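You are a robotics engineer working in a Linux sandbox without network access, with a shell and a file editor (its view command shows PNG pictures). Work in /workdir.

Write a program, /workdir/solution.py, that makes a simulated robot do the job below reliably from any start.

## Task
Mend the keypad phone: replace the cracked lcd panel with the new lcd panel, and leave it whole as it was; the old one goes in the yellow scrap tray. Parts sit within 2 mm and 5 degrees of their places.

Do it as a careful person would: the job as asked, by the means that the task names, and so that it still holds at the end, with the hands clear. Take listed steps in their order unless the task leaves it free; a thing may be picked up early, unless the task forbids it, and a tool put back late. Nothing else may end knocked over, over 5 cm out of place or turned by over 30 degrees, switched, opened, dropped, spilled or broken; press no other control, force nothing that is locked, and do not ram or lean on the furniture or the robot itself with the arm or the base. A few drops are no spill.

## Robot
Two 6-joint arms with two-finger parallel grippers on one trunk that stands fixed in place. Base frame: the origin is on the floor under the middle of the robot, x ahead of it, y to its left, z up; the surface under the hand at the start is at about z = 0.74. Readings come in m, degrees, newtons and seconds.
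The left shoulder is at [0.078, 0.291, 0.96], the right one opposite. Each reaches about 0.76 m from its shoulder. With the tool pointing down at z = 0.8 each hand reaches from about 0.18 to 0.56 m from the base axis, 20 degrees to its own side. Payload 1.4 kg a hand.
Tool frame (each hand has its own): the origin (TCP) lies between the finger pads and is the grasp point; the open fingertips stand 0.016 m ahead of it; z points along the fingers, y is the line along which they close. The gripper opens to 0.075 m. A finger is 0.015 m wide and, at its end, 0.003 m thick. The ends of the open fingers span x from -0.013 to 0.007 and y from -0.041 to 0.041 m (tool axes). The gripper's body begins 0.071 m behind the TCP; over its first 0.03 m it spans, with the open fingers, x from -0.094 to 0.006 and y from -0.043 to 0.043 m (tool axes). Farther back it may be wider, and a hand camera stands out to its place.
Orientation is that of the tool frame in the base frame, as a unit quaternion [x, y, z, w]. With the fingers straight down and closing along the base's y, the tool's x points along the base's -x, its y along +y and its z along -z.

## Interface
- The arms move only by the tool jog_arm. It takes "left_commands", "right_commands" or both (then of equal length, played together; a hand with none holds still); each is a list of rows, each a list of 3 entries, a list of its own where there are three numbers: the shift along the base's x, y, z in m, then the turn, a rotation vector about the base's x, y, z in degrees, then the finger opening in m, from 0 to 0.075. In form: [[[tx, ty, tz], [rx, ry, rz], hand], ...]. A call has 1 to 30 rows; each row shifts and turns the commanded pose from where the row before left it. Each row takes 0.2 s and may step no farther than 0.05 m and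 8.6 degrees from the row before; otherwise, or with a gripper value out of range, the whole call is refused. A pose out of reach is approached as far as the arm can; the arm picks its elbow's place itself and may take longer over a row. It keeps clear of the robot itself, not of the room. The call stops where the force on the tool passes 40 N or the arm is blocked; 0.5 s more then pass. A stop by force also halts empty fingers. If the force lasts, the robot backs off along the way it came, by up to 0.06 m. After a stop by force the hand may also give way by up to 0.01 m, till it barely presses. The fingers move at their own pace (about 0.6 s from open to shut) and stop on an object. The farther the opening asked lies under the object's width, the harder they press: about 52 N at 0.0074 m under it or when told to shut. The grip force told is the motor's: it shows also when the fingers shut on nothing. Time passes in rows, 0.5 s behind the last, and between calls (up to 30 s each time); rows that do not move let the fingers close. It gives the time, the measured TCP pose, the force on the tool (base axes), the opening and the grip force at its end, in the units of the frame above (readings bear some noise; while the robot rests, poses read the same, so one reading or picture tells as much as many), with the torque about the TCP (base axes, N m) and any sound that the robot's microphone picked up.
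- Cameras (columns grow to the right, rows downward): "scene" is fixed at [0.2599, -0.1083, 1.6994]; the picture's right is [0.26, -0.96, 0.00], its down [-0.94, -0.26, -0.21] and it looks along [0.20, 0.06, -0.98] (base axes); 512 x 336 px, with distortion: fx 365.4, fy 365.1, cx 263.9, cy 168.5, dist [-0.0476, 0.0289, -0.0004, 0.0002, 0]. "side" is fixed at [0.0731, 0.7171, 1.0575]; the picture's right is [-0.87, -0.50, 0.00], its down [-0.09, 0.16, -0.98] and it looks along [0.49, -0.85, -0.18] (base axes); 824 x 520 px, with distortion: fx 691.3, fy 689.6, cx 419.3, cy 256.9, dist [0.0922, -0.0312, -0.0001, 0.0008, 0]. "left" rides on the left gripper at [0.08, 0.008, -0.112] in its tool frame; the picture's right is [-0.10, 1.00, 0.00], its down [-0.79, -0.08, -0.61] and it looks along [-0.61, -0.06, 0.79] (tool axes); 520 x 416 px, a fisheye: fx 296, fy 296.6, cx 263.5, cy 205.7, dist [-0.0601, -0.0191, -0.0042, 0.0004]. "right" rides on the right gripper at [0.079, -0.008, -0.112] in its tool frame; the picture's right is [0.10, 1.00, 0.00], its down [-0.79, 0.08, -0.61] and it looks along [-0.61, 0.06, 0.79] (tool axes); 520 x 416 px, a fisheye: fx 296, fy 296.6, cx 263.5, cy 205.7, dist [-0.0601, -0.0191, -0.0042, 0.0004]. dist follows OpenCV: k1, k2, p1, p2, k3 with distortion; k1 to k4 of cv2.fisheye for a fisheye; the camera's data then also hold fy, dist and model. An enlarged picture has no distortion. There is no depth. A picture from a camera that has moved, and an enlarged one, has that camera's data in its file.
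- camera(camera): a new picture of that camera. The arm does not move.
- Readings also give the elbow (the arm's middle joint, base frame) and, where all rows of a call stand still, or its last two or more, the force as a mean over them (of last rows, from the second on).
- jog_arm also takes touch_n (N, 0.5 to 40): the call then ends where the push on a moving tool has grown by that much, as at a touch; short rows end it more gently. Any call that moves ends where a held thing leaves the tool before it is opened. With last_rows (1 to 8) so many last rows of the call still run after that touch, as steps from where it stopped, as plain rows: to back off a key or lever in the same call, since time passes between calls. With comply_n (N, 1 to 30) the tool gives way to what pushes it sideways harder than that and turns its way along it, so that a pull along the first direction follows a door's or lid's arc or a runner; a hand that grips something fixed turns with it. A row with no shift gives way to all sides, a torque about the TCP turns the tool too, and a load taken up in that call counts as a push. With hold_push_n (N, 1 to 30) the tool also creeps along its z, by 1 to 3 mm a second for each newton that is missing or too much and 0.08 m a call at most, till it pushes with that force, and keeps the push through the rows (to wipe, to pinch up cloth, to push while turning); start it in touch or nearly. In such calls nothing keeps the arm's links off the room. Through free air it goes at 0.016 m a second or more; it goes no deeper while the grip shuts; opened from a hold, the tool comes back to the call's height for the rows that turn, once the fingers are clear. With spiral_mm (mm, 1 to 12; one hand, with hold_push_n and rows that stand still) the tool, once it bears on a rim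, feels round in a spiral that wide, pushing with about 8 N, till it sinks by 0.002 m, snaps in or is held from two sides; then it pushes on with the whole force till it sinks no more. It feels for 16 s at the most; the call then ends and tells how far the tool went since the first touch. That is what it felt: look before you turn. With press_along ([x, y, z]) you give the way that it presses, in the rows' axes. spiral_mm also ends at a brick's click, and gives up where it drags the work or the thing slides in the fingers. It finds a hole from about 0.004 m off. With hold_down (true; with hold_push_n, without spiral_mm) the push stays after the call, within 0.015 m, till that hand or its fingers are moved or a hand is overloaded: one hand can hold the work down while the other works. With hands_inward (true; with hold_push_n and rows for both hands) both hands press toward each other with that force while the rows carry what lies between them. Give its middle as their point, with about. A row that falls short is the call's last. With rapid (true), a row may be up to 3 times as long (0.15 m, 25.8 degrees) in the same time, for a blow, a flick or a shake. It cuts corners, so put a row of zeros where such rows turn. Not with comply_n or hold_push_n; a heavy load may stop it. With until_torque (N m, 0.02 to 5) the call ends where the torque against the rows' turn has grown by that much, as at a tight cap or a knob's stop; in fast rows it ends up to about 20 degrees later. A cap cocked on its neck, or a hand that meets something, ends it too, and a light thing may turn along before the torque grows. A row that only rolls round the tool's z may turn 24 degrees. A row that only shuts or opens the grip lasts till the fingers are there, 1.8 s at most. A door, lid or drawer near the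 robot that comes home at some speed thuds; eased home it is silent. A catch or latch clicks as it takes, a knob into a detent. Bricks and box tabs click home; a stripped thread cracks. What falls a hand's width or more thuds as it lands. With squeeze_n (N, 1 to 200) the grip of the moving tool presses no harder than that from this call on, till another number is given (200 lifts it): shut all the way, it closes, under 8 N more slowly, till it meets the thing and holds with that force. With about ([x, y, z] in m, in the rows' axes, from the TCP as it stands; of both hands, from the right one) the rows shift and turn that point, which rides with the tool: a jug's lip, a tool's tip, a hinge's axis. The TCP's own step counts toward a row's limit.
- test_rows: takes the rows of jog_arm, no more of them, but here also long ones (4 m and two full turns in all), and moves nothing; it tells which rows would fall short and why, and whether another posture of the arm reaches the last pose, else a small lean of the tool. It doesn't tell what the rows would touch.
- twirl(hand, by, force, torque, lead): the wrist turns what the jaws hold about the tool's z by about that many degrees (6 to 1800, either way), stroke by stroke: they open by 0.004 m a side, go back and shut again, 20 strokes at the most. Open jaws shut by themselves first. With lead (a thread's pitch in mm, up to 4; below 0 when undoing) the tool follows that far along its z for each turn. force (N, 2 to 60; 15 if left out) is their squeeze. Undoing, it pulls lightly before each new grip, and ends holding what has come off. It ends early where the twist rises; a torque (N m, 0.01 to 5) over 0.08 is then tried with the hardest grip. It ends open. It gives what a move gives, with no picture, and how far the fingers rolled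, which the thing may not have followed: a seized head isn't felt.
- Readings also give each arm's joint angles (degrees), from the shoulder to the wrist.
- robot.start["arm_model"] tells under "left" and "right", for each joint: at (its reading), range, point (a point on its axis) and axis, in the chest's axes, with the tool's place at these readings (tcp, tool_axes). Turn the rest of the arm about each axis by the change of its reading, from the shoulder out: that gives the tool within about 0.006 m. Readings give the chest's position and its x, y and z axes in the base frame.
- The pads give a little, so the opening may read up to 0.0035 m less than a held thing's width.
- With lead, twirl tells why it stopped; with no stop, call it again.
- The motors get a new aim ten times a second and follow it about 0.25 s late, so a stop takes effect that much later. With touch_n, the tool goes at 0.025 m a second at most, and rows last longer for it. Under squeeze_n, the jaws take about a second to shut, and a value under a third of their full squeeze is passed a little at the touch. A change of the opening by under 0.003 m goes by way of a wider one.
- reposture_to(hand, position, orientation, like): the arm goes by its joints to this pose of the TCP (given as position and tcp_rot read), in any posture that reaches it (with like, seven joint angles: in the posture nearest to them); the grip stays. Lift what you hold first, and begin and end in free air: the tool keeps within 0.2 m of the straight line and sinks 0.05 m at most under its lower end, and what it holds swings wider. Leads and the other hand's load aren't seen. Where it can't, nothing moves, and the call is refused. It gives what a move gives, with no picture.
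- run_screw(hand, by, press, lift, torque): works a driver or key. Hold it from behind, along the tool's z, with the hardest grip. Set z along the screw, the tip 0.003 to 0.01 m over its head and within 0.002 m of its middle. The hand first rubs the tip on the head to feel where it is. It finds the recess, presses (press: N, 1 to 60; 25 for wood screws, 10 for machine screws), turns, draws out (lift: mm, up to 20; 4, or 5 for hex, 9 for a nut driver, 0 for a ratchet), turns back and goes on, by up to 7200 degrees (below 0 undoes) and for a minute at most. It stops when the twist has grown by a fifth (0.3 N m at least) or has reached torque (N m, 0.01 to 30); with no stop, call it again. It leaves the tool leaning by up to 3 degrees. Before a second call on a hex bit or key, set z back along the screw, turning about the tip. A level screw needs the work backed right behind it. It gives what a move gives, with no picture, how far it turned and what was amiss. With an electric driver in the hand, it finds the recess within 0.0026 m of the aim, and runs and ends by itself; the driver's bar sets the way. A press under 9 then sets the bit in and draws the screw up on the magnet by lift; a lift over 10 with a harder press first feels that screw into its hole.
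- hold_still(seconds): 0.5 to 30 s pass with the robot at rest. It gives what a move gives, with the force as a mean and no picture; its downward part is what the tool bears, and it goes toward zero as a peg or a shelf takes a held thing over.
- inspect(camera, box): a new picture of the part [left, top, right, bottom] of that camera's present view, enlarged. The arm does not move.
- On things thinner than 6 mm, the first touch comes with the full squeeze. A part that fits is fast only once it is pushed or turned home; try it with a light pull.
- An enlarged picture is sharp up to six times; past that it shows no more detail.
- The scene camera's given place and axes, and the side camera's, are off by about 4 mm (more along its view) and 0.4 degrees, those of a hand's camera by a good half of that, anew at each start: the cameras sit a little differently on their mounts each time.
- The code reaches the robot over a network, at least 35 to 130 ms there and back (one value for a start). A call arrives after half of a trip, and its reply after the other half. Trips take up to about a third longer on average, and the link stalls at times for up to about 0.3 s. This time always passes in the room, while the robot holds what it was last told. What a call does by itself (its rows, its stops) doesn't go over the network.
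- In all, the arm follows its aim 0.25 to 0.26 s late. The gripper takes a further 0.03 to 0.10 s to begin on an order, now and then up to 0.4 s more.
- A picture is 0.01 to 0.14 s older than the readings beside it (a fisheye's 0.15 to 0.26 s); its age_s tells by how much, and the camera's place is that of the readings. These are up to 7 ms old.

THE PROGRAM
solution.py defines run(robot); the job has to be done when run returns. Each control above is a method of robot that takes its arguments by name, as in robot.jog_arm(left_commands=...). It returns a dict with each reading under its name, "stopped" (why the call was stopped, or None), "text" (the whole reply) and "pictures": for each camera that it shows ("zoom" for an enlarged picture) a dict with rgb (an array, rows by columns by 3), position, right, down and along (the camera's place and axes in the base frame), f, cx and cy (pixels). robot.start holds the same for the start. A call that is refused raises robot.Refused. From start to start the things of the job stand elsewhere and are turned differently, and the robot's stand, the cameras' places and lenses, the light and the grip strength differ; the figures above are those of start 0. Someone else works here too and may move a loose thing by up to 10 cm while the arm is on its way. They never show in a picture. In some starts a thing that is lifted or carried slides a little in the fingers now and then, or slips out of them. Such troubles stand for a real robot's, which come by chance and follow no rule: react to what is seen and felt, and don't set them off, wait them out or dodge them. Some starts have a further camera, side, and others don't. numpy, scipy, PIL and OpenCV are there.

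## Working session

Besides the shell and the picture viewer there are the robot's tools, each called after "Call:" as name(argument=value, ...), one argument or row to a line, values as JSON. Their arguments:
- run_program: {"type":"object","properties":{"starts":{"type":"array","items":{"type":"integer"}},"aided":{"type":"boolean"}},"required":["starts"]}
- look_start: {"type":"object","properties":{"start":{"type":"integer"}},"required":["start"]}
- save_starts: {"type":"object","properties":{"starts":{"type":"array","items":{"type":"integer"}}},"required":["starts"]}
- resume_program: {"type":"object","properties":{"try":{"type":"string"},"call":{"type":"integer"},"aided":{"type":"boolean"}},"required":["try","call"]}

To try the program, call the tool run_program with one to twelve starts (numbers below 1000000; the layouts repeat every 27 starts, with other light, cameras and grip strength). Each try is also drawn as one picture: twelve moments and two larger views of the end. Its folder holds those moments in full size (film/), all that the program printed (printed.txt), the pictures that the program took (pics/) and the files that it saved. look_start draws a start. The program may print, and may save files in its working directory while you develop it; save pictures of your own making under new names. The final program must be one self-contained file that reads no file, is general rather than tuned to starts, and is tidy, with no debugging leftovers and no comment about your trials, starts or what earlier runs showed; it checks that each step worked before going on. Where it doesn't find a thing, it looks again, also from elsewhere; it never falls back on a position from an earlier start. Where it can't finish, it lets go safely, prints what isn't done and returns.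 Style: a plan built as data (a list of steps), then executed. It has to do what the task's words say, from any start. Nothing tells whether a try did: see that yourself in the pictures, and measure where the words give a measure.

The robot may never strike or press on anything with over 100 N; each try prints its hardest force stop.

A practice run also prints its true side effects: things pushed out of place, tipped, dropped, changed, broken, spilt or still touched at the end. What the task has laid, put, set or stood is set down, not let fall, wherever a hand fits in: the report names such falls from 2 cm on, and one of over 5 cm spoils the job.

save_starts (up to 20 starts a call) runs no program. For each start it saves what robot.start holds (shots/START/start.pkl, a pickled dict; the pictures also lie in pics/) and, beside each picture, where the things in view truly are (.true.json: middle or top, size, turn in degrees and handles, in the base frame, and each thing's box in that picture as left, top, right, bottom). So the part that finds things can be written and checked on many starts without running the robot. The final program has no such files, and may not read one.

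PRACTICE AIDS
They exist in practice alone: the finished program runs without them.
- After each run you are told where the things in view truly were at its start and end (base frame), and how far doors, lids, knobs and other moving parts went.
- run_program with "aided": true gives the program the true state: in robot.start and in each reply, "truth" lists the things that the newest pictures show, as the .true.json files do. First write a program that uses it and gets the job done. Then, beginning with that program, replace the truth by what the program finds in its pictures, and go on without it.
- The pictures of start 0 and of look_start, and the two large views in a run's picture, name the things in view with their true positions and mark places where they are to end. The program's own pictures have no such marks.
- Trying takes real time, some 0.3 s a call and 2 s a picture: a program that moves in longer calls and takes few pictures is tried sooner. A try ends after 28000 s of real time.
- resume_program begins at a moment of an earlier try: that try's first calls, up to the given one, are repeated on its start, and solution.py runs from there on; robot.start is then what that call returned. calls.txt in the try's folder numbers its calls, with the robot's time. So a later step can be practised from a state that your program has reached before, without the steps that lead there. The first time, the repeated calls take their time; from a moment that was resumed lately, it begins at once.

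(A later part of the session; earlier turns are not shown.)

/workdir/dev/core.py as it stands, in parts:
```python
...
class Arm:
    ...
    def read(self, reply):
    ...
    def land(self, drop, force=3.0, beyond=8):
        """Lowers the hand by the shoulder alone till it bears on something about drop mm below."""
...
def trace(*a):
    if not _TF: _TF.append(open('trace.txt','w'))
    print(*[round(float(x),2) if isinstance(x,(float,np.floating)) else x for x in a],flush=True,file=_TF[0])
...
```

```bash
cd /workdir && for s in 94 96; do echo "#### $s"; awk '/^===== fit the new panel/{p=1} /^===== put the board/{p=0} p' runs/076_start$s/trace.txt | grep -v "^  sync\|^search\|outline" | awk '/^PICK new panel left/{q=1} q' | cut -c1-170 | head -75; done
```

```text
#### 94
PICK new panel left (180, -25) n 160
  see new panel 0.99 109 moved [ 0.29 -0.58  5.69 -1.04 -0.35  0.33] at [506.77 -18.52 745.69] tilt 1.1 seat 
  hold -0.3 14.0 0.0 0.0
  see new panel 0.99 109 moved [-0.27 -0.57  0.25 -0.05 -0.07 -0.08] at [506.50 -19.09 745.94] tilt 1.17 seat 
  lined [ 0.13  1.10  0.94 -0.36  0.45  0.06] n 168
  see new panel 0.99 109 moved [-0.50 -0.46 -0.28 -0.02 -0.04 -0.10] at [506.00 -19.55 745.66] tilt 1.2 seat 
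  grip 45.0 n 171 [ 1.23  0.51  0.85 -0.27  0.43  0.21]
  load new panel 0.92 88 w 45.0 moved [ 0.59  0.19  0.13 -0.35 -0.07  0.10] held [  0.14  -0.04   3.18  19.97 -19.94 -88.42]
SET DOWN new panel [350.00   0.00 740.00] n 173
  load new panel 0.94 89 w 45.0 moved [ 0.01 -0.05 -0.07 -0.02 -0.09  0.17] held [  0.09  -0.05   3.26  19.86 -20.05 -88.56]
   land 11.03 11.03 z 747.26 ahead [-0.09  2.98  0.01 -0.01  0.01  0.01] lag 1.54 push 0.88 F [-2.0, 3.0, 6.4]
PICK new panel left (270, 5) n 181
  see new panel 1.0 112 moved [ 1.16  2.10  4.55 -0.74 -0.27  0.02] at [354.54  -0.59 744.55] tilt 0.79 seat 
  hold -0.3 14.0 0.0 0.0
  see new panel 0.99 111 moved [-0.62 -0.56 -0.15  0.00  0.03 -0.13] at [353.92  -1.16 744.40] tilt 0.77 seat 
  lined [ 0.65  0.76  0.84 -0.04  0.88  0.07] n 195
  see new panel 0.99 111 moved [-0.43 -0.08 -0.23  0.08 -0.01 -0.01] at [353.49  -1.23 744.17] tilt 0.69 seat 
  grip 34.1 n 198 [ 1.11  0.49  1.24 -0.14  0.88  0.12]
  load new panel 0.97 89 w 34.1 moved [ 0.08  0.02  0.64 -0.36  0.17  0.19] held [ 0.02  1.13  0.68 -3.95  0.23 -0.05]
FIT new panel n 200
  load new panel 0.9 83 w 34.1 moved [-0.02 -0.14  0.15 -0.36 -0.06 -0.22] held [ 0.03  1.27  0.53 -3.59  0.28  0.17]
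  seat [ 0.38 -0.74 22.23 -0.09 -0.17 -0.20]
  lined [ 0.26  0.86  1.14  0.11  0.07 -0.01] n 210
  seat [ 3.19  2.09  5.78  2.28 -2.30 -0.04]
   land 3 3 z 767.53 ahead [-0.05  2.37 -0.13  0.09  0.01  0.02] lag 1.76 push 0.69 F [-0.1, 1.1, 3.8]
  load new panel 0.97 89 w 34.1 moved [ 0.01  0.04 -0.04 -0.20 -0.09 -0.01] held [ 0.03  1.23  0.58 -3.39  0.38  0.17]
  home? [-0.30  1.28  0.98 -0.39  1.26  2.43 -0.31  1.32  1.83 -0.40  1.29  3.28]
  load new panel 0.95 87 w 34.1 moved [ 0.02 -0.04  0.01  0.03 -0.35 -0.03] held [ 0.01  1.26  0.57 -3.42  0.73  0.21]
  seat [-0.04  1.26 10.96  1.80 -1.80  0.06]
  lined [ 0.42  0.04  0.71  0.20 -0.16  0.09] n 220
  seat [ 2.46  1.70  5.46  2.06 -2.28  0.08]
   land 3 3 z 767.14 ahead [ 0.05  2.31 -0.03 -0.03 -0.02 -0.00] lag 1.76 push 0.69 F [-1.6, -0.3, 3.0]
  load new panel 0.97 89 w 34.1 moved [-0.02  0.03  0.06 -0.68  0.27 -0.01] held [ 0.03  1.23  0.53 -2.74  0.45  0.20]
  home? [-0.30  1.41  1.40 -0.54  1.40  2.40 -0.30  1.58  2.05 -0.55  1.57  3.05]
  load new panel 0.96 88 w 34.1 moved [ 0.01 -0.05  0.03 -0.02 -0.13 -0.02] held [ 0.02  1.28  0.50 -2.72  0.59  0.22]
  seat [-2.18  1.95  8.59  1.35 -0.66  0.25]
  lined [ 0.38  0.34 -0.42  0.50 -0.01  0.03] n 230
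  seat [ 3.34  1.60  4.94  2.16 -2.16 -0.00]
   land 3 3 z 767.69 ahead [-0.13  2.49  0.02  0.01  0.01  0.00] lag 1.83 push 0.69 F [-3.1, 1.7, 3.5]
  load new panel 0.97 89 w 34.1 moved [-0.00  0.04 -0.04  0.01  0.15  0.03] held [ 0.02  1.24  0.54 -2.73  0.44  0.20]
  home? [-0.31  0.50  0.64 -0.45  0.48  2.08 -0.31  0.59  1.20 -0.45  0.57  2.64]
  load new panel 0.95 87 w 34.1 moved [-0.00 -0.04  0.05 -0.02 -0.05 -0.01] held [ 0.02  1.29  0.49 -2.72  0.49  0.21]
  seat [-1.59  0.83  9.67  1.88 -0.54  0.13]
  lined [ 0.08 -0.59 -0.02  0.58  0.19 -0.09] n 241
  seat [ 1.84  0.85  5.44  2.40 -2.01 -0.18]
  lined [ 0.59 -0.49  0.60  0.54  0.31  0.23] n 244
  seat [ 2.10  1.35  5.44  2.56 -2.00  0.15]
   land 3 3 z 767.97 ahead [-0.01  2.54 -0.02  0.07  0.01 -0.00] lag 1.9 push 0.69 F [-1.4, 0.0, 3.7]
  load new panel 0.97 89 w 34.1 moved [ 0.00  0.05 -0.05  0.10 -0.01  0.01] held [ 0.02  1.24  0.54 -2.82  0.50  0.20]
  home? [-0.27  0.95  0.43 -0.62  0.91  2.40 -0.28  1.19  1.15 -0.63  1.14  3.12]
TROUBLE fit the new panel the new panel does not go into its seat n 250
SET DOWN new panel [350.00   0.00 740.00] n 253
  load new panel 0.98 90 w 34.1 moved [ 0.01 -0.01 -0.06  0.06 -0.15 -0.02] held [ 0.01  1.23  0.59 -2.88  0.35  0.22]
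   land 8.26 8.26 z 743.95 ahead [-0.12  3.05  0.03  0.03  0.02 -0.03] lag 1.7 push 0.88 F [-1.8, 1.5, 6.3]
  see new panel 0.99 111 moved [ 1.01  1.83  3.92 -0.82 -0.18  0.32] at [352.14   0.11 743.92] tilt 0.84 seat 
TIDY new panel [-177.85 -147.46    3.92] [  -0.18   -1.06 -135.73] left (270, 5) crowding 0 n 266
direct 2.0 left (270, 5)
PICK new panel left (270, 5) n 266
  see new panel 1.0 112 moved [ 0.72  0.05 -0.16 -0.09  0.09  0.07] at [352.85   0.16 743.76] tilt 0.92 seat 
  hold 0.12 14.0 8 0.03
  see new panel 1.0 112 moved [-0.22 -1.01  0.11  0.08 -0.23  0.02] at [352.63  -0.85 743.88] tilt 0.9 seat 
   land 8 8 z 744.16 ahead [-0.08  3.01  0.09 -0.12  0.01  0.00] lag 1.72 push 1.46 F [-2.1, 2.7, 5.4]
  see new panel 1.0 112 moved [-0.79  0.08 -0.93  0.09  0.12 -0.07] at [351.84  -0.77 742.95] tilt 0.78 seat 
  landed [-2.65 -0.33  0.42 -0.12  0.19  0.00] turned [ 0.09  0.12 -0.07] n 274
  grip 33.9 n 276 [-2.76 -0.54  0.21 -0.29  0.11  0.10]
  load new panel 1.0 88 w 33.9 moved [-0.05  0.11  0.05 -0.06  0.34  0.13] held [ 0.04 -2.61  0.99 -4.69  0.00 -0.01]
FIT new panel n 278
  load new panel 0.93 82 w 33.9 moved [-0.02  0.02 -0.02  0.06 -0.12 -0.04] held [ 0.06 -2.64  1.01 -4.75  0.12  0.04]
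  seat [ 2.88 -0.36 22.68 -0.17 -0.91  0.21]
  lined [-0.03  0.12  0.04  0.27  0.08  0.02] n 287
  seat [ 2.80  1.41  5.10  2.37 -2.21 -0.03]
   land 3 3 z 768.21 ahead [-0.05  2.61  0.01  0.01  0.02  0.02] lag 1.95 push 0.69 F [-1.3, 0.1, 3.4]
  load new panel 0.94 83 w 33.9 moved [ 0.01 -0.00  0.07 -1.47  0.09 -0.08] held [ 0.05 -2.66  0.88 -3.28  0.03  0.08]
  home? [-0.23 -0.17  0.08 -0.22 -0.17  0.30 -0.24 -0.18  0.74 -0.23 -0.18  0.97]
  see new panel 1.0 112 moved [ 0.10 -0.14  0.24  0.16 -0.01  0.01] at [530.04 123.62 765.69] tilt 0.16 seat [ 0.10 -0.14  0.24  0.16 -0.01  0.01]
#### 96
PICK new panel left (270, 5) n 146
  see new panel 1.0 112 moved [ 1.16  0.68  2.31 -0.22 -0.14  0.22] at [449.42  68.75 742.31] tilt 0.27 seat 
  hold 0.04 14.0 8 1.45
  see new panel 0.99 111 moved [-0.35 -0.79  0.02  0.08  0.01 -0.07] at [449.07  67.96 742.33] tilt 0.2 seat 
   land 8 8 z 742.17 ahead [-0.05  2.92 -0.07  0.03  0.11  0.03] lag 1.38 push 1.52 F [-3.4, 1.8, 5.8]
  see new panel 0.99 111 moved [-1.31 -0.12 -1.58 -0.01  0.29 -0.10] at [447.77  67.84 740.75] tilt 0.22 seat 
  landed [-0.09  0.61  0.89 -0.01  0.26 -0.23] turned [-0.01  0.29 -0.10] n 157
  grip 34.0 n 159 [-0.23  1.32  0.81 -0.09  0.23 -0.22]
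  load new panel 1.0 90 w 34.0 moved [ 0.01 -0.05  0.47 -0.08 -0.39 -0.08] held [-0.01 -0.11  0.87 -4.80  0.29 -0.12]
FIT new panel n 161
  load new panel 0.99 89 w 34.0 moved [-0.03 -0.12  0.28 -0.06  0.07 -0.04] held [ 0.01  0.00  0.59 -4.74  0.22 -0.09]
  seat [ 0.22 -1.53 22.37 -0.04  0.04 -0.27]
  lined [ 0.08 -0.46  0.72  0.27  0.28  0.01] n 171
  seat [ 2.33  1.65  5.19  2.58 -2.23  0.11]
   land 3 3 z 767.33 ahead [-0.05  2.21 -0.05  0.12 -0.00 -0.08] lag 1.61 push 0.69 F [-3.2, 2.0, 2.8]
  load new panel 1.0 90 w 34.0 moved [ 0.01  0.04 -0.06 -0.06 -0.05 -0.02] held [ 0.00 -0.04  0.65 -4.68  0.27 -0.07]
  home? [-0.31  0.56  0.39 -0.39  0.53  2.08 -0.32  0.59  1.24 -0.40  0.55  2.93]
  load new panel 0.97 87 w 34.0 moved [-0.00 -0.03  0.03 -0.09 -0.05 -0.02] held [ 0.00 -0.01  0.62 -4.59  0.32 -0.05]
  seat [-3.24  1.27  4.08  2.18 -0.85  0.00]
  lined [ 0.19 -0.44  0.24  0.30  0.29  0.02] n 182
  seat [ 2.09  1.03  5.44  2.52 -2.27 -0.08]
   land 3 3 z 767.58 ahead [-0.03  2.35 -0.07  0.10  0.02 -0.00] lag 1.74 push 0.69 F [-3.1, 0.8, 3.9]
  load new panel 0.94 85 w 34.0 moved [ 0.01  0.03 -0.02 -0.08 -0.02 -0.01] held [-0.00 -0.04  0.65 -4.51  0.34 -0.04]
  home? [-0.26  0.16  0.17 -0.28  0.13  1.77 -0.28  0.14  1.07 -0.29  0.12  2.67]
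  load new panel 0.98 88 w 34.0 moved [-0.01 -0.05  0.07 -0.01  0.06 -0.01] held [ 0.01  0.01  0.57 -4.50  0.28 -0.03]
  seat [-3.74  1.14  5.60  2.31 -0.44 -0.05]
  lined [-0.01 -0.34  0.82  0.45  0.34  0.01] n 197
  seat [ 2.05  2.05  5.90  2.57 -2.00  0.06]
   land 3 3 z 767.33 ahead [ 0.07  2.43 -0.11  0.10  0.09  0.02] lag 1.89 push 0.69 F [-3.9, 0.3, 2.7]
  load new panel 0.99 89 w 34.0 moved [ 0.01  0.06 -0.10 -0.03 -0.06 -0.01] held [-0.00 -0.05  0.68 -4.47  0.34 -0.02]
  home? [-0.36  1.79  0.60 -0.68  1.75  2.43 -0.37  2.00  1.35 -0.69  1.96  3.19]
  load new panel 0.99 89 w 34.0 moved [-0.00 -0.05  0.08  0.07 -0.07 -0.01] held [ 0.00 -0.00  0.59 -4.53  0.41 -0.02]
  seat [-1.53  2.23  9.99  2.41 -1.13  0.37]
  lined [ 0.70 -2.18 -1.62  0.82  0.08 -0.03] n 212
  seat [ 0.80  1.96  3.21  2.28 -1.74 -0.18]
  lined [-0.02  0.36 -0.48  0.22 -0.18 -0.04] n 218
  seat [ 3.25  1.40  4.58  2.10 -2.37  0.06]
   land 3 3 z 767.04 ahead [-0.04  2.56 -0.09  0.10 -0.01 -0.09] lag 1.9 push 0.69 F [-2.7, 0.1, 4.1]
  load new panel 1.0 90 w 34.0 moved [ 0.00  0.03 -0.05 -0.07  0.11 -0.01] held [ 0.00 -0.03  0.64 -4.47  0.30 -0.01]
  home? [-0.35  0.75  0.96 -0.62  0.73  2.28 -0.35  0.94  1.64 -0.63  0.92  2.96]
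TROUBLE fit the new panel the new panel does not go into its seat n 224
SET DOWN new panel [350.00   0.00 740.00] n 227
  load new panel 0.99 89 w 34.0 moved [-0.00  0.02  0.01  0.09 -0.18  0.01] held [ 0.01 -0.01  0.63 -4.53  0.11 -0.02]
   land 8.02 8.02 z 743.04 ahead [ 0.03  2.83  0.08  0.10 -0.01 -0.01] lag 1.67 push 0.85 F [-1.7, 0.6, 5.6]
  see new panel 1.0 112 moved [ 0.64  0.31  3.14 -0.86 -0.01 -0.16] at [351.24  -0.10 743.14] tilt 0.86 seat 
TIDY new panel [-185.01 -138.99    3.14] [  -0.40   -1.02 -135.74] left (270, 5) crowding 0 n 239
direct 2.0 left (270, 5)
PICK new panel left (270, 5) n 239
  see new panel 1.0 112 moved [ 0.58  0.46 -0.05 -0.04  0.02  0.16] at [351.83   0.36 743.09] tilt 0.9 seat 
  hold 0.13 14.0 8 0.04
  see new panel 1.0 112 moved [ 0.37  0.22 -0.44  0.08 -0.06  0.09] at [352.19   0.58 742.65] tilt 0.82 seat 
  lined [ 0.95 -0.71  0.86 -0.05  0.78  0.03] n 248
  see new panel 1.0 112 moved [-0.49  0.03  0.24  0.07  0.03 -0.07] at [351.70   0.61 742.89] tilt 0.75 seat 
   land 8 8 z 742.7 ahead [-0.12  2.94 -0.01  0.11  0.01  0.01] lag 1.7 push 1.43 F [-2.0, 3.1, 4.9]
  see new panel 1.0 112 moved [-0.78 -0.33 -1.49  0.08  0.07 -0.14] at [350.92   0.28 741.40] tilt 0.68 seat 
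  landed [ 1.34 -0.92  0.81 -0.10  0.87  0.11] turned [ 0.08  0.07 -0.14] n 251
  grip 34.0 n 253 [ 0.96 -0.81  0.77 -0.32  0.69  0.21]
  load new panel 0.99 91 w 34.0 moved [-0.24  0.26  0.29  0.03  0.18  0.22] held [ 0.01  1.38  1.02 -4.16 -0.20  0.00]
FIT new panel n 255
  load new panel 0.93 86 w 34.0 moved [ 0.02  0.04 -0.10  0.07 -0.03 -0.06] held [-0.01  1.34  1.12 -4.23 -0.17  0.06]
  seat [ 2.10 -0.02 21.46  0.05 -0.66  0.03]
  lined [-0.14  0.00  0.65  0.22  0.16  0.08] n 263
  seat [ 3.80  2.20  5.57  2.32 -2.41  0.19]
  lined [-0.04 -0.21 -0.29  0.40 -0.11 -0.23] n 270
  seat [ 2.19  0.72  4.37  2.08 -2.11 -0.27]
   land 3 3 z 767.43 ahead [ 0.03  2.73 -0.09  0.10  0.03 -0.03] lag 2.07 push 0.69 F [-3.2, 1.4, 3.7]
  load new panel 0.96 88 w 34.0 moved [ 0.02 -0.03  0.06 -0.24 -0.20  0.05] held [-0.03  1.36  1.06 -3.99  0.03  0.00]
  home? [-0.22 -0.16  0.06 -0.24 -0.17  1.16 -0.23 -0.16  0.95 -0.25 -0.18  2.04]
  see new panel 0.99 111 moved [ 0.26 -0.29  0.29  0.06 -0.02  0.00] at [536.56 114.64 765.74] tilt 0.06 seat [ 0.26 -0.29  0.29  0.06 -0.02  0.00]
  home? [ 0.26 -0.29  0.26  0.26 -0.29  0.30  0.26 -0.29  0.27  0.26 -0.29  0.31]
```

```bash
cd /workdir && cat > dev/t75.py <<'E'
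import glob,re,sys
rows=[]
for f in sorted(glob.glob('runs/0[5-9]*/trace.txt')):
    L=open(f,errors='ignore').read().split('\n')
    i=0
    for i,l in enumerate(L):
        if l.startswith('FIT new panel'):
            held=None;homes=[];ok=True
            for m in L[i+1:]:
                if m.startswith(('=====','FIT','SET DOWN','PICK')): break
                if m.startswith('TROUBLE'): ok=False; break
                if m.startswith('  load') and held is None: held=[float(x) for x in re.findall(r'-?\d+\.\d+',m.split('held')[1])]
                if m.startswith('   land 3 3'): homes.append(1)
            j=i
            while not L[j].startswith('PICK'): j-=1
            grip=L[j].split('left')[-1].split('n ')[0]
            hov=any('landed' in m for m in L[j:i])
            if held: rows.append((held[2],held[1],held[3],held[4],len(homes),ok,grip,hov,f.split('/')[1]))
rows.sort()
for r in rows: print(*r)
E
python3 dev/t75.py | awk '{print}' | cut -c1-80
```

```text
-0.66 0.82 -5.12 -0.55 1 True  (270, 5)  True 062_start57
-0.35 0.86 -4.01 -0.14 2 True  (270, 5)  True 065_start60
-0.29 1.06 -5.51 1.51 1 True  (270, 5)  True 062_start54
-0.17 0.91 -4.76 0.36 1 True  (270, 5)  True 070_start77
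-0.14 0.87 -4.75 0.8 1 True  (270, 5)  True 066_start60
-0.07 2.02 -4.67 0.61 2 True  (270, 5)  True 068_start71
-0.04 2.77 -4.97 -0.06 2 True  (270, 5)  True 055_start51
0.02 0.47 -5.12 -0.04 4 False  (270, 5)  True 068_start72
0.02 1.15 -4.35 0.54 1 True  (270, 5)  True 070_start84
0.05 0.1 -4.8 -0.04 1 True  (270, 5)  True 068_start66
0.08 -1.23 -4.69 0.31 1 True  (270, 5)  True 068_start72
0.13 -0.54 -5.51 -0.16 1 True  (270, 5)  True 076_start93
0.13 0.21 -5.1 -0.24 1 True  (270, 5)  True 055_start44
0.2 0.87 -5.48 -0.32 1 True  (270, 5)  True 068_start75
0.21 -0.13 -5.12 -0.04 1 True  (270, 5)  False 055_start40
0.24 -0.35 -5.16 -0.12 2 True  (270, 5)  True 055_start42
0.25 -0.18 -4.71 0.67 2 True  (270, 5)  True 068_start74
0.25 1.37 -5.16 0.56 2 True  (270, 5)  True 055_start47
0.28 0.21 -4.95 0.14 1 True  (270, 5)  True 070_start87
0.28 2.82 -5.51 -0.36 1 True  (270, 5)  True 070_start76
0.28 2.84 -5.83 0.2 1 True  (270, 5)  True 070_start81
0.3 0.86 -5.18 0.65 1 True  (270, 5)  True 070_start86
0.35 2.19 -8.45 0.1 1 True  (270, 9)  True 055_start45
0.36 0.36 -8.57 0.08 1 True  (270, 9)  True 070_start80
0.36 0.42 -8.62 0.1 1 True  (270, 9)  True 076_start98
0.38 1.75 -8.15 -0.1 1 True  (270, 9)  True 076_start99
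0.4 -0.41 -5.27 0.4 1 True  (270, 5)  True 062_start59
0.4 1.7 -4.24 0.31 1 True  (270, 5)  True 068_start69
0.44 -0.24 -5.42 0.17 2 True  (270, 5)  True 062_start56
0.44 0.28 -4.58 0.24 4 False  (270, 5)  True 070_start78
0.53 1.27 -3.59 0.28 4 False  (270, 5)  False 076_start94
0.56 0.33 -4.75 -0.08 1 True  (270, 5)  True 054_start39
0.57 -0.11 -9.22 -0.35 1 True  (270, 9)  True 055_start41
0.59 0.0 -4.74 0.22 4 False  (270, 5)  True 076_start96
0.6 -0.32 -4.15 0.46 1 True  (270, 5)  True 070_start78
0.61 0.77 -9.29 -0.14 2 True  (270, 9)  True 068_start64
0.61 1.05 -5.4 0.28 1 True  (270, 5)  True 070_start83
0.65 -0.86 -5.19 0.07 2 True  (270, 5)  True 062_start58
0.67 0.92 -5.34 -0.03 1 True  (270, 5)  True 062_start53
0.69 -2.43 -3.79 0.02 1 True  (270, 5)  True 055_start48
0.73 0.04 -9.76 -0.29 3 True  (270, 9)  True 076_start91
0.81 0.67 -4.9 0.1 1 True  (270, 5)  False 068_start67
0.94 0.49 -9.05 -0.05 2 True  (270, 9)  True 068_start68
1.01 -2.64 -4.75 0.12 1 True  (270, 5)  True 076_start94
1.03 0.85 -5.64 0.03 1 True  (270, 5)  True 055_start49
1.06 0.89 -12.51 0.03 2 True  (270, 13)  True 062_start62
1.06 1.36 -12.67 0.24 1 True  (270, 13)  True 070_start79
1.12 1.34 -4.23 -0.17 1 True  (270, 5)  True 076_start96
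1.19 1.86 -4.84 0.1 1 True  (270, 5)  True 055_start50
1.29 -0.09 -12.51 -0.1 1 True  (270, 13)  True 062_start52
1.31 1.82 -17.19 0.05 1 True  (270, 17)  True 068_start70
1.49 1.64 -16.38 -0.14 1 True  (270, 17)  True 076_start88
1.49 2.83 -16.14 0.92 1 True  (270, 17)  True 068_start73
1.54 -0.59 -12.83 -0.03 1 True  (270, 13)  True 076_start89
1.6 1.14 -17.35 1.22 1 True  (270, 17)  True 076_start90
1.68 0.05 -16.64 0.5 3 True  (270, 17)  True 068_start65
1.79 -0.2 -16.3 0.06 1 True  (270, 17)  True 070_start82
1.81 0.87 -17.43 0.66 2 True  (270, 17)  True 062_start55
1.87 0.88 -16.23 0.28 1 True  (270, 17)  True 062_start61
1.93 -1.02 -16.68 -0.49 1 True  (270, 17)  True 076_start92
2.08 0.03 -16.72 -0.34 1 True  (270, 17)  True 055_start43
2.16 -2.42 -16.54 0.25 1 True  (270, 17)  True 062_start63
2.51 2.32 -16.68 0.86 1 True  (270, 17)  True 055_start46
```

```bash
cd /workdir && cat > dev/t76.py <<'E'
import glob,re,sys
num=lambda s:[float(x) for x in re.findall(r'-?\d+\.\d+',s)]
for f in sorted(glob.glob('runs/0[5-9]*/trace.txt')):
    L=open(f,errors='ignore').read().split('\n')
    for i,l in enumerate(L):
        if l.startswith('FIT new panel'):
            k=0;want=False
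            for m in L[i+1:]:
                if m.startswith(('=====','FIT','SET DOWN','PICK','TROUBLE')): break
                if m.startswith('  seat'): seat=num(m)
                if m.startswith('   land 3 3'): k+=1;want=True; land=num(m)
                if m.startswith('  home?') and want:
                    want=False; h=num(m); x=sum(h[0::3])/4; y=sum(h[1::3])/4; z=h[2::3]
                    ok=max(map(abs,h[0::3]+h[1::3]))<.6 and sum(z)/4<1.3
                    print('OK ' if ok else 'BAD',k,f.split('/')[1],'x %.2f y %.2f'%(x,y),'z',z,'from',seat[:3],'ahead',land[1:3],'lag',land[7])
E
python3 dev/t76.py | sort -s -k1,1 | cut -c1-170
```

```text
BAD 1 055_start42 x -0.33 y 0.33 z [0.68, 1.87, 1.71, 2.91] from [2.68, 1.2, 5.02] ahead [0.0, 2.21] lag 1.57
BAD 1 055_start47 x 0.30 y -0.35 z [0.94, 2.42, 1.86, 3.34] from [2.68, 0.63, 4.08] ahead [0.02, 2.36] lag 1.52
BAD 1 055_start51 x -0.24 y -0.35 z [0.89, 1.65, 1.94, 2.7] from [2.76, 1.42, 4.64] ahead [0.12, 2.45] lag 1.75
BAD 1 062_start55 x 0.72 y -0.49 z [1.0, 1.45, 2.0, 2.44] from [2.45, 1.0, 4.67] ahead [-0.03, 2.73] lag 2.15
BAD 1 062_start56 x 1.55 y -0.46 z [1.15, 1.3, 2.34, 2.48] from [2.99, 1.08, 4.72] ahead [0.01, 2.55] lag 1.91
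BAD 1 062_start58 x 0.41 y -0.30 z [1.03, 1.14, 2.04, 2.16] from [3.42, 1.85, 5.58] ahead [0.05, 2.55] lag 2.04
BAD 1 062_start62 x 0.87 y -0.47 z [1.01, 1.36, 2.03, 2.38] from [3.16, 1.81, 4.18] ahead [0.03, 2.63] lag 1.79
BAD 1 065_start60 x 1.02 y -0.39 z [1.33, 1.39, 2.48, 2.54] from [2.93, 1.09, 4.54] ahead [-0.11, 2.33] lag 1.64
BAD 1 068_start64 x 0.98 y -0.46 z [1.01, 1.24, 2.24, 2.48] from [2.92, 0.78, 4.7] ahead [0.01, 2.53] lag 1.92
BAD 1 068_start65 x -0.35 y 0.93 z [-0.13, 2.2, 0.56, 2.89] from [2.2, 1.31, 5.73] ahead [0.01, 2.47] lag 1.99
BAD 2 068_start65 x -0.43 y 1.22 z [0.47, 2.29, 1.2, 3.02] from [2.42, 2.13, 5.79] ahead [-0.02, 2.43] lag 1.97
BAD 1 068_start68 x 0.71 y -0.38 z [1.29, 1.54, 2.36, 2.6] from [2.96, 1.38, 4.75] ahead [0.04, 2.64] lag 1.91
BAD 1 068_start71 x 1.09 y -0.39 z [1.38, 1.45, 2.35, 2.42] from [3.07, 1.11, 5.14] ahead [0.05, 2.74] lag 1.99
BAD 1 068_start72 x 0.56 y -0.43 z [1.04, 1.27, 2.03, 2.26] from [2.75, 1.27, 4.73] ahead [-0.02, 3.08] lag 2.25
BAD 2 068_start72 x 1.61 y -0.41 z [1.38, 1.46, 2.34, 2.41] from [2.98, 1.01, 4.66] ahead [-0.04, 3.47] lag 2.25
BAD 3 068_start72 x 1.12 y -0.42 z [1.01, 1.12, 2.35, 2.46] from [2.26, 1.02, 4.91] ahead [-0.05, 2.17] lag 2.25
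BAD 4 068_start72 x 1.49 y -0.47 z [1.32, 1.71, 2.5, 2.9] from [2.37, 1.47, 4.9] ahead [0.01, 3.63] lag 2.25
BAD 1 068_start74 x 1.68 y -0.46 z [1.24, 1.3, 2.37, 2.43] from [3.09, 1.11, 5.27] ahead [0.0, 2.56] lag 2.02
BAD 1 070_start78 x -0.27 y -0.30 z [0.09, 1.87, 0.8, 2.58] from [2.7, 0.83, 5.82] ahead [0.04, 2.59] lag 1.93
BAD 2 070_start78 x -0.42 y 1.05 z [0.28, 2.29, 1.13, 3.15] from [2.36, 1.33, 5.54] ahead [-0.07, 2.65] lag 1.89
BAD 3 070_start78 x -0.14 y 0.12 z [0.39, 2.24, 1.23, 3.08] from [2.32, 0.72, 5.25] ahead [0.02, 2.7] lag 2.01
BAD 4 070_start78 x 0.07 y 1.34 z [0.75, 2.39, 1.54, 3.18] from [2.68, 1.89, 4.58] ahead [0.01, 2.66] lag 1.95
BAD 1 076_start91 x 1.38 y -0.54 z [1.38, 1.52, 2.32, 2.47] from [2.57, 0.58, 4.66] ahead [-0.01, 2.53] lag 2.02
BAD 2 076_start91 x -0.34 y -0.15 z [0.42, 1.96, 1.08, 2.63] from [3.17, 1.7, 5.12] ahead [0.07, 2.77] lag 2.18
BAD 1 076_start94 x -0.35 y 1.29 z [0.98, 2.43, 1.83, 3.28] from [3.19, 2.09, 5.78] ahead [-0.05, 2.37] lag 1.76
BAD 2 076_start94 x -0.42 y 1.49 z [1.4, 2.4, 2.05, 3.05] from [2.46, 1.7, 5.46] ahead [0.05, 2.31] lag 1.76
BAD 3 076_start94 x -0.38 y 0.53 z [0.64, 2.08, 1.2, 2.64] from [3.34, 1.6, 4.94] ahead [-0.13, 2.49] lag 1.83
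BAD 4 076_start94 x -0.45 y 1.05 z [0.43, 2.4, 1.15, 3.12] from [2.1, 1.35, 5.44] ahead [-0.01, 2.54] lag 1.9
BAD 1 076_start96 x -0.35 y 0.56 z [0.39, 2.08, 1.24, 2.93] from [2.33, 1.65, 5.19] ahead [-0.05, 2.21] lag 1.61
BAD 2 076_start96 x -0.28 y 0.14 z [0.17, 1.77, 1.07, 2.67] from [2.09, 1.03, 5.44] ahead [-0.03, 2.35] lag 1.74
BAD 3 076_start96 x -0.53 y 1.88 z [0.6, 2.43, 1.35, 3.19] from [2.05, 2.05, 5.9] ahead [0.07, 2.43] lag 1.89
BAD 4 076_start96 x -0.49 y 0.83 z [0.96, 2.28, 1.64, 2.96] from [3.25, 1.4, 4.58] ahead [-0.04, 2.56] lag 1.9
OK  1 054_start39 x -0.26 y -0.23 z [0.04, 0.22, 0.69, 0.86] from [3.39, 1.1, 5.49] ahead [0.02, 2.12] lag 1.54
OK  1 055_start40 x -0.20 y -0.17 z [0.2, 0.34, 1.15, 1.29] from [2.69, 1.11, 5.76] ahead [-0.02, 2.2] lag 1.59
OK  1 055_start41 x -0.27 y -0.17 z [0.64, 0.23, 1.75, 1.34] from [2.04, 1.44, 5.13] ahead [0.04, 2.56] lag 1.51
OK  2 055_start42 x -0.28 y 0.12 z [0.19, 1.51, 1.01, 2.33] from [3.02, 1.97, 5.33] ahead [-0.05, 2.34] lag 1.71
OK  1 055_start43 x 0.03 y 0.06 z [-0.09, 0.15, 1.19, 1.43] from [1.28, 0.83, 5.34] ahead [-0.02, 2.23] lag 1.78
OK  1 055_start44 x -0.24 y -0.18 z [-0.01, 0.81, 0.81, 1.63] from [2.78, 1.52, 6.26] ahead [-0.05, 2.18] lag 1.63
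OK  1 055_start45 x -0.23 y -0.17 z [0.36, 0.94, 1.24, 1.83] from [2.41, 0.78, 5.4] ahead [0.09, 2.22] lag 1.58
OK  1 055_start46 x -0.20 y -0.31 z [-0.44, 0.01, 0.17, 0.62] from [2.34, 1.05, 4.64] ahead [0.04, 2.68] lag 1.99
OK  2 055_start47 x -0.23 y -0.27 z [0.09, 1.6, 0.96, 2.46] from [3.13, 1.72, 5.65] ahead [0.0, 2.25] lag 1.59
OK  1 055_start48 x -0.23 y -0.28 z [0.03, 0.21, 0.83, 1.01] from [3.01, 1.19, 5.85] ahead [-0.03, 1.96] lag 1.44
OK  1 055_start49 x -0.28 y -0.20 z [-0.01, 0.76, 0.73, 1.49] from [2.87, 2.14, 4.72] ahead [0.01, 2.08] lag 1.42
OK  1 055_start50 x -0.24 y -0.20 z [0.03, 0.9, 0.88, 1.75] from [3.4, 1.06, 4.62] ahead [-0.1, 2.14] lag 1.48
OK  2 055_start51 x -0.29 y -0.29 z [0.13, 1.31, 1.12, 2.29] from [2.31, 0.7, 5.93] ahead [-0.01, 2.4] lag 1.85
OK  1 062_start52 x -0.31 y -0.24 z [0.16, 0.5, 0.86, 1.2] from [2.95, 1.67, 5.29] ahead [-0.05, 2.6] lag 1.9
OK  1 062_start53 x -0.20 y -0.24 z [0.06, 0.29, 1.03, 1.26] from [3.06, 1.98, 4.76] ahead [-0.03, 2.62] lag 1.96
OK  1 062_start54 x 0.06 y -0.20 z [-0.01, 0.27, 1.01, 1.29] from [3.49, 2.37, 4.91] ahead [0.03, 2.29] lag 1.82
OK  2 062_start55 x -0.16 y -0.26 z [-0.19, 0.39, 1.43, 2.0] from [3.3, 1.07, 6.01] ahead [0.06, 2.82] lag 2.29
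OK  2 062_start56 x -0.25 y -0.30 z [0.07, 0.16, 1.06, 1.16] from [2.42, 0.71, 4.59] ahead [-0.15, 2.61] lag 1.93
OK  1 062_start57 x -0.30 y -0.19 z [0.23, 1.47, 1.03, 2.27] from [2.75, 1.26, 4.74] ahead [-0.01, 2.58] lag 1.83
OK  2 062_start58 x -0.20 y -0.21 z [0.06, 0.48, 1.17, 1.59] from [3.09, 1.87, 4.47] ahead [0.01, 2.77] lag 2.11
OK  1 062_start59 x -0.21 y 0.03 z [0.18, 0.6, 0.85, 1.26] from [2.05, 2.15, 5.62] ahead [-0.11, 2.29] lag 1.71
OK  1 062_start61 x -0.24 y -0.25 z [0.1, 0.25, 0.84, 0.99] from [3.1, 1.22, 6.01] ahead [-0.06, 2.38] lag 2.0
OK  2 062_start62 x 0.04 y -0.21 z [0.52, -0.06, 1.69, 1.11] from [2.22, 1.17, 6.18] ahead [0.05, 2.64] lag 1.92
OK  1 062_start63 x -0.20 y -0.19 z [-0.12, 0.16, 0.67, 0.95] from [2.46, 1.13, 5.39] ahead [0.0, 2.47] lag 1.83
OK  2 065_start60 x -0.26 y -0.20 z [0.15, 0.8, 1.09, 1.74] from [2.83, 1.19, 6.15] ahead [-0.03, 2.25] lag 1.75
OK  1 066_start60 x -0.27 y -0.21 z [0.15, 0.77, 0.85, 1.47] from [2.36, 1.11, 5.35] ahead [-0.08, 2.18] lag 1.55
OK  2 068_start64 x -0.21 y -0.22 z [0.06, 0.75, 1.3, 1.98] from [3.02, 1.95, 4.93] ahead [-0.05, 2.53] lag 1.9
OK  3 068_start65 x -0.24 y -0.28 z [-0.24, 0.2, 0.72, 1.16] from [2.06, 0.73, 4.16] ahead [-0.06, 2.77] lag 2.04
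OK  1 068_start66 x -0.27 y -0.24 z [0.01, 0.41, 0.73, 1.13] from [3.07, 1.29, 5.44] ahead [0.08, 2.39] lag 1.73
OK  1 068_start67 x -0.17 y -0.21 z [0.05, 0.46, 0.92, 1.34] from [3.4, 0.95, 4.45] ahead [-0.03, 2.29] lag 1.64
OK  2 068_start68 x -0.30 y -0.22 z [0.42, 0.49, 1.32, 1.39] from [2.35, 1.33, 4.27] ahead [-0.02, 2.5] lag 2.03
OK  1 068_start69 x -0.28 y -0.22 z [0.17, 0.57, 0.8, 1.2] from [2.84, 0.96, 5.26] ahead [-0.14, 2.21] lag 1.67
OK  1 068_start70 x -0.01 y -0.01 z [-0.4, 0.46, 0.53, 1.4] from [1.99, 1.54, 5.29] ahead [-0.07, 2.48] lag 1.99
OK  2 068_start71 x -0.26 y -0.28 z [0.2, 0.65, 1.27, 1.72] from [2.45, 1.8, 5.84] ahead [0.07, 2.95] lag 2.04
OK  1 068_start72 x -0.25 y -0.26 z [0.03, 0.29, 1.06, 1.32] from [2.29, 1.71, 6.06] ahead [0.05, 2.48] lag 1.93
OK  1 068_start73 x 0.14 y -0.32 z [0.64, 0.29, 1.78, 1.44] from [3.25, 0.99, 4.46] ahead [0.03, 2.71] lag 2.03
OK  2 068_start74 x -0.27 y -0.23 z [0.95, 0.15, 1.68, 0.88] from [1.55, 3.06, 2.09] ahead [0.01, 2.73] lag 1.98
OK  1 068_start75 x -0.21 y -0.20 z [0.43, 0.17, 1.7, 1.44] from [2.83, 1.73, 3.88] ahead [-0.02, 2.48] lag 1.6
OK  1 070_start76 x -0.25 y -0.24 z [0.09, 0.48, 0.89, 1.28] from [3.22, 0.81, 3.99] ahead [0.02, 2.55] lag 1.73
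OK  1 070_start77 x -0.21 y 0.07 z [0.11, 0.66, 0.71, 1.26] from [3.11, 1.45, 5.98] ahead [-0.02, 2.19] lag 1.68
OK  1 070_start78 x -0.29 y -0.25 z [-0.04, 1.64, 0.46, 2.13] from [2.31, 1.74, 4.15] ahead [-0.09, 2.65] lag 2.23
OK  1 070_start79 x -0.21 y -0.27 z [-0.03, 0.15, 0.91, 1.09] from [3.45, 1.47, 5.49] ahead [-0.09, 2.65] lag 1.95
OK  1 070_start80 x -0.30 y -0.06 z [0.13, 1.13, 0.98, 1.98] from [2.37, 0.95, 5.66] ahead [0.01, 2.59] lag 1.92
OK  1 070_start81 x -0.26 y 0.19 z [0.03, 1.29, 0.72, 1.98] from [2.06, 1.2, 5.63] ahead [0.06, 2.17] lag 1.72
OK  1 070_start82 x 0.38 y -0.20 z [0.53, 0.83, 1.42, 1.72] from [3.13, 1.55, 4.46] ahead [0.04, 2.68] lag 2.0
OK  1 070_start83 x -0.21 y -0.24 z [-0.02, 0.53, 0.68, 1.23] from [3.06, 1.3, 5.23] ahead [0.03, 2.39] lag 1.81
OK  1 070_start84 x -0.07 y -0.26 z [-0.02, 0.75, 0.87, 1.63] from [3.05, 1.4, 5.21] ahead [0.0, 2.42] lag 1.79
OK  1 070_start86 x -0.32 y 0.18 z [0.04, 1.13, 0.72, 1.81] from [2.98, 1.58, 5.02] ahead [-0.07, 2.56] lag 1.89
OK  1 070_start87 x -0.17 y 0.31 z [0.03, 0.47, 0.8, 1.24] from [3.27, 2.08, 5.83] ahead [0.2, 2.27] lag 1.75
OK  1 076_start88 x -0.29 y -0.15 z [0.19, 0.07, 0.93, 0.81] from [3.26, 1.19, 5.43] ahead [0.1, 2.48] lag 1.87
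OK  1 076_start89 x -0.20 y -0.13 z [-0.07, 0.06, 0.63, 0.76] from [3.25, 1.15, 4.36] ahead [0.0, 2.39] lag 1.93
OK  1 076_start90 x -0.25 y -0.18 z [-0.27, 0.8, 0.53, 1.6] from [2.92, 1.18, 4.7] ahead [0.03, 2.35] lag 1.69
OK  3 076_start91 x 0.15 y -0.18 z [0.12, 0.84, 0.8, 1.52] from [3.33, 0.95, 5.69] ahead [-0.06, 2.51] lag 2.12
OK  1 076_start92 x -0.23 y 0.05 z [0.19, -0.09, 1.03, 0.75] from [2.31, 0.6, 5.17] ahead [-0.08, 3.0] lag 2.42
OK  1 076_start93 x -0.19 y -0.24 z [0.07, 0.81, 0.69, 1.43] from [2.87, 0.64, 5.08] ahead [0.07, 2.29] lag 1.79
OK  1 076_start94 x -0.23 y -0.17 z [0.08, 0.3, 0.74, 0.97] from [2.8, 1.41, 5.1] ahead [-0.05, 2.61] lag 1.95
OK  1 076_start96 x -0.23 y -0.17 z [0.06, 1.16, 0.95, 2.04] from [2.19, 0.72, 4.37] ahead [0.03, 2.73] lag 2.07
OK  1 076_start98 x -0.26 y -0.25 z [-0.03, 0.61, 0.89, 1.53] from [3.0, 1.2, 5.22] ahead [-0.08, 2.95] lag 2.13
OK  1 076_start99 x -0.30 y -0.19 z [0.17, 0.57, 0.81, 1.22] from [3.38, 1.63, 4.42] ahead [0.01, 2.63] lag 1.87
```

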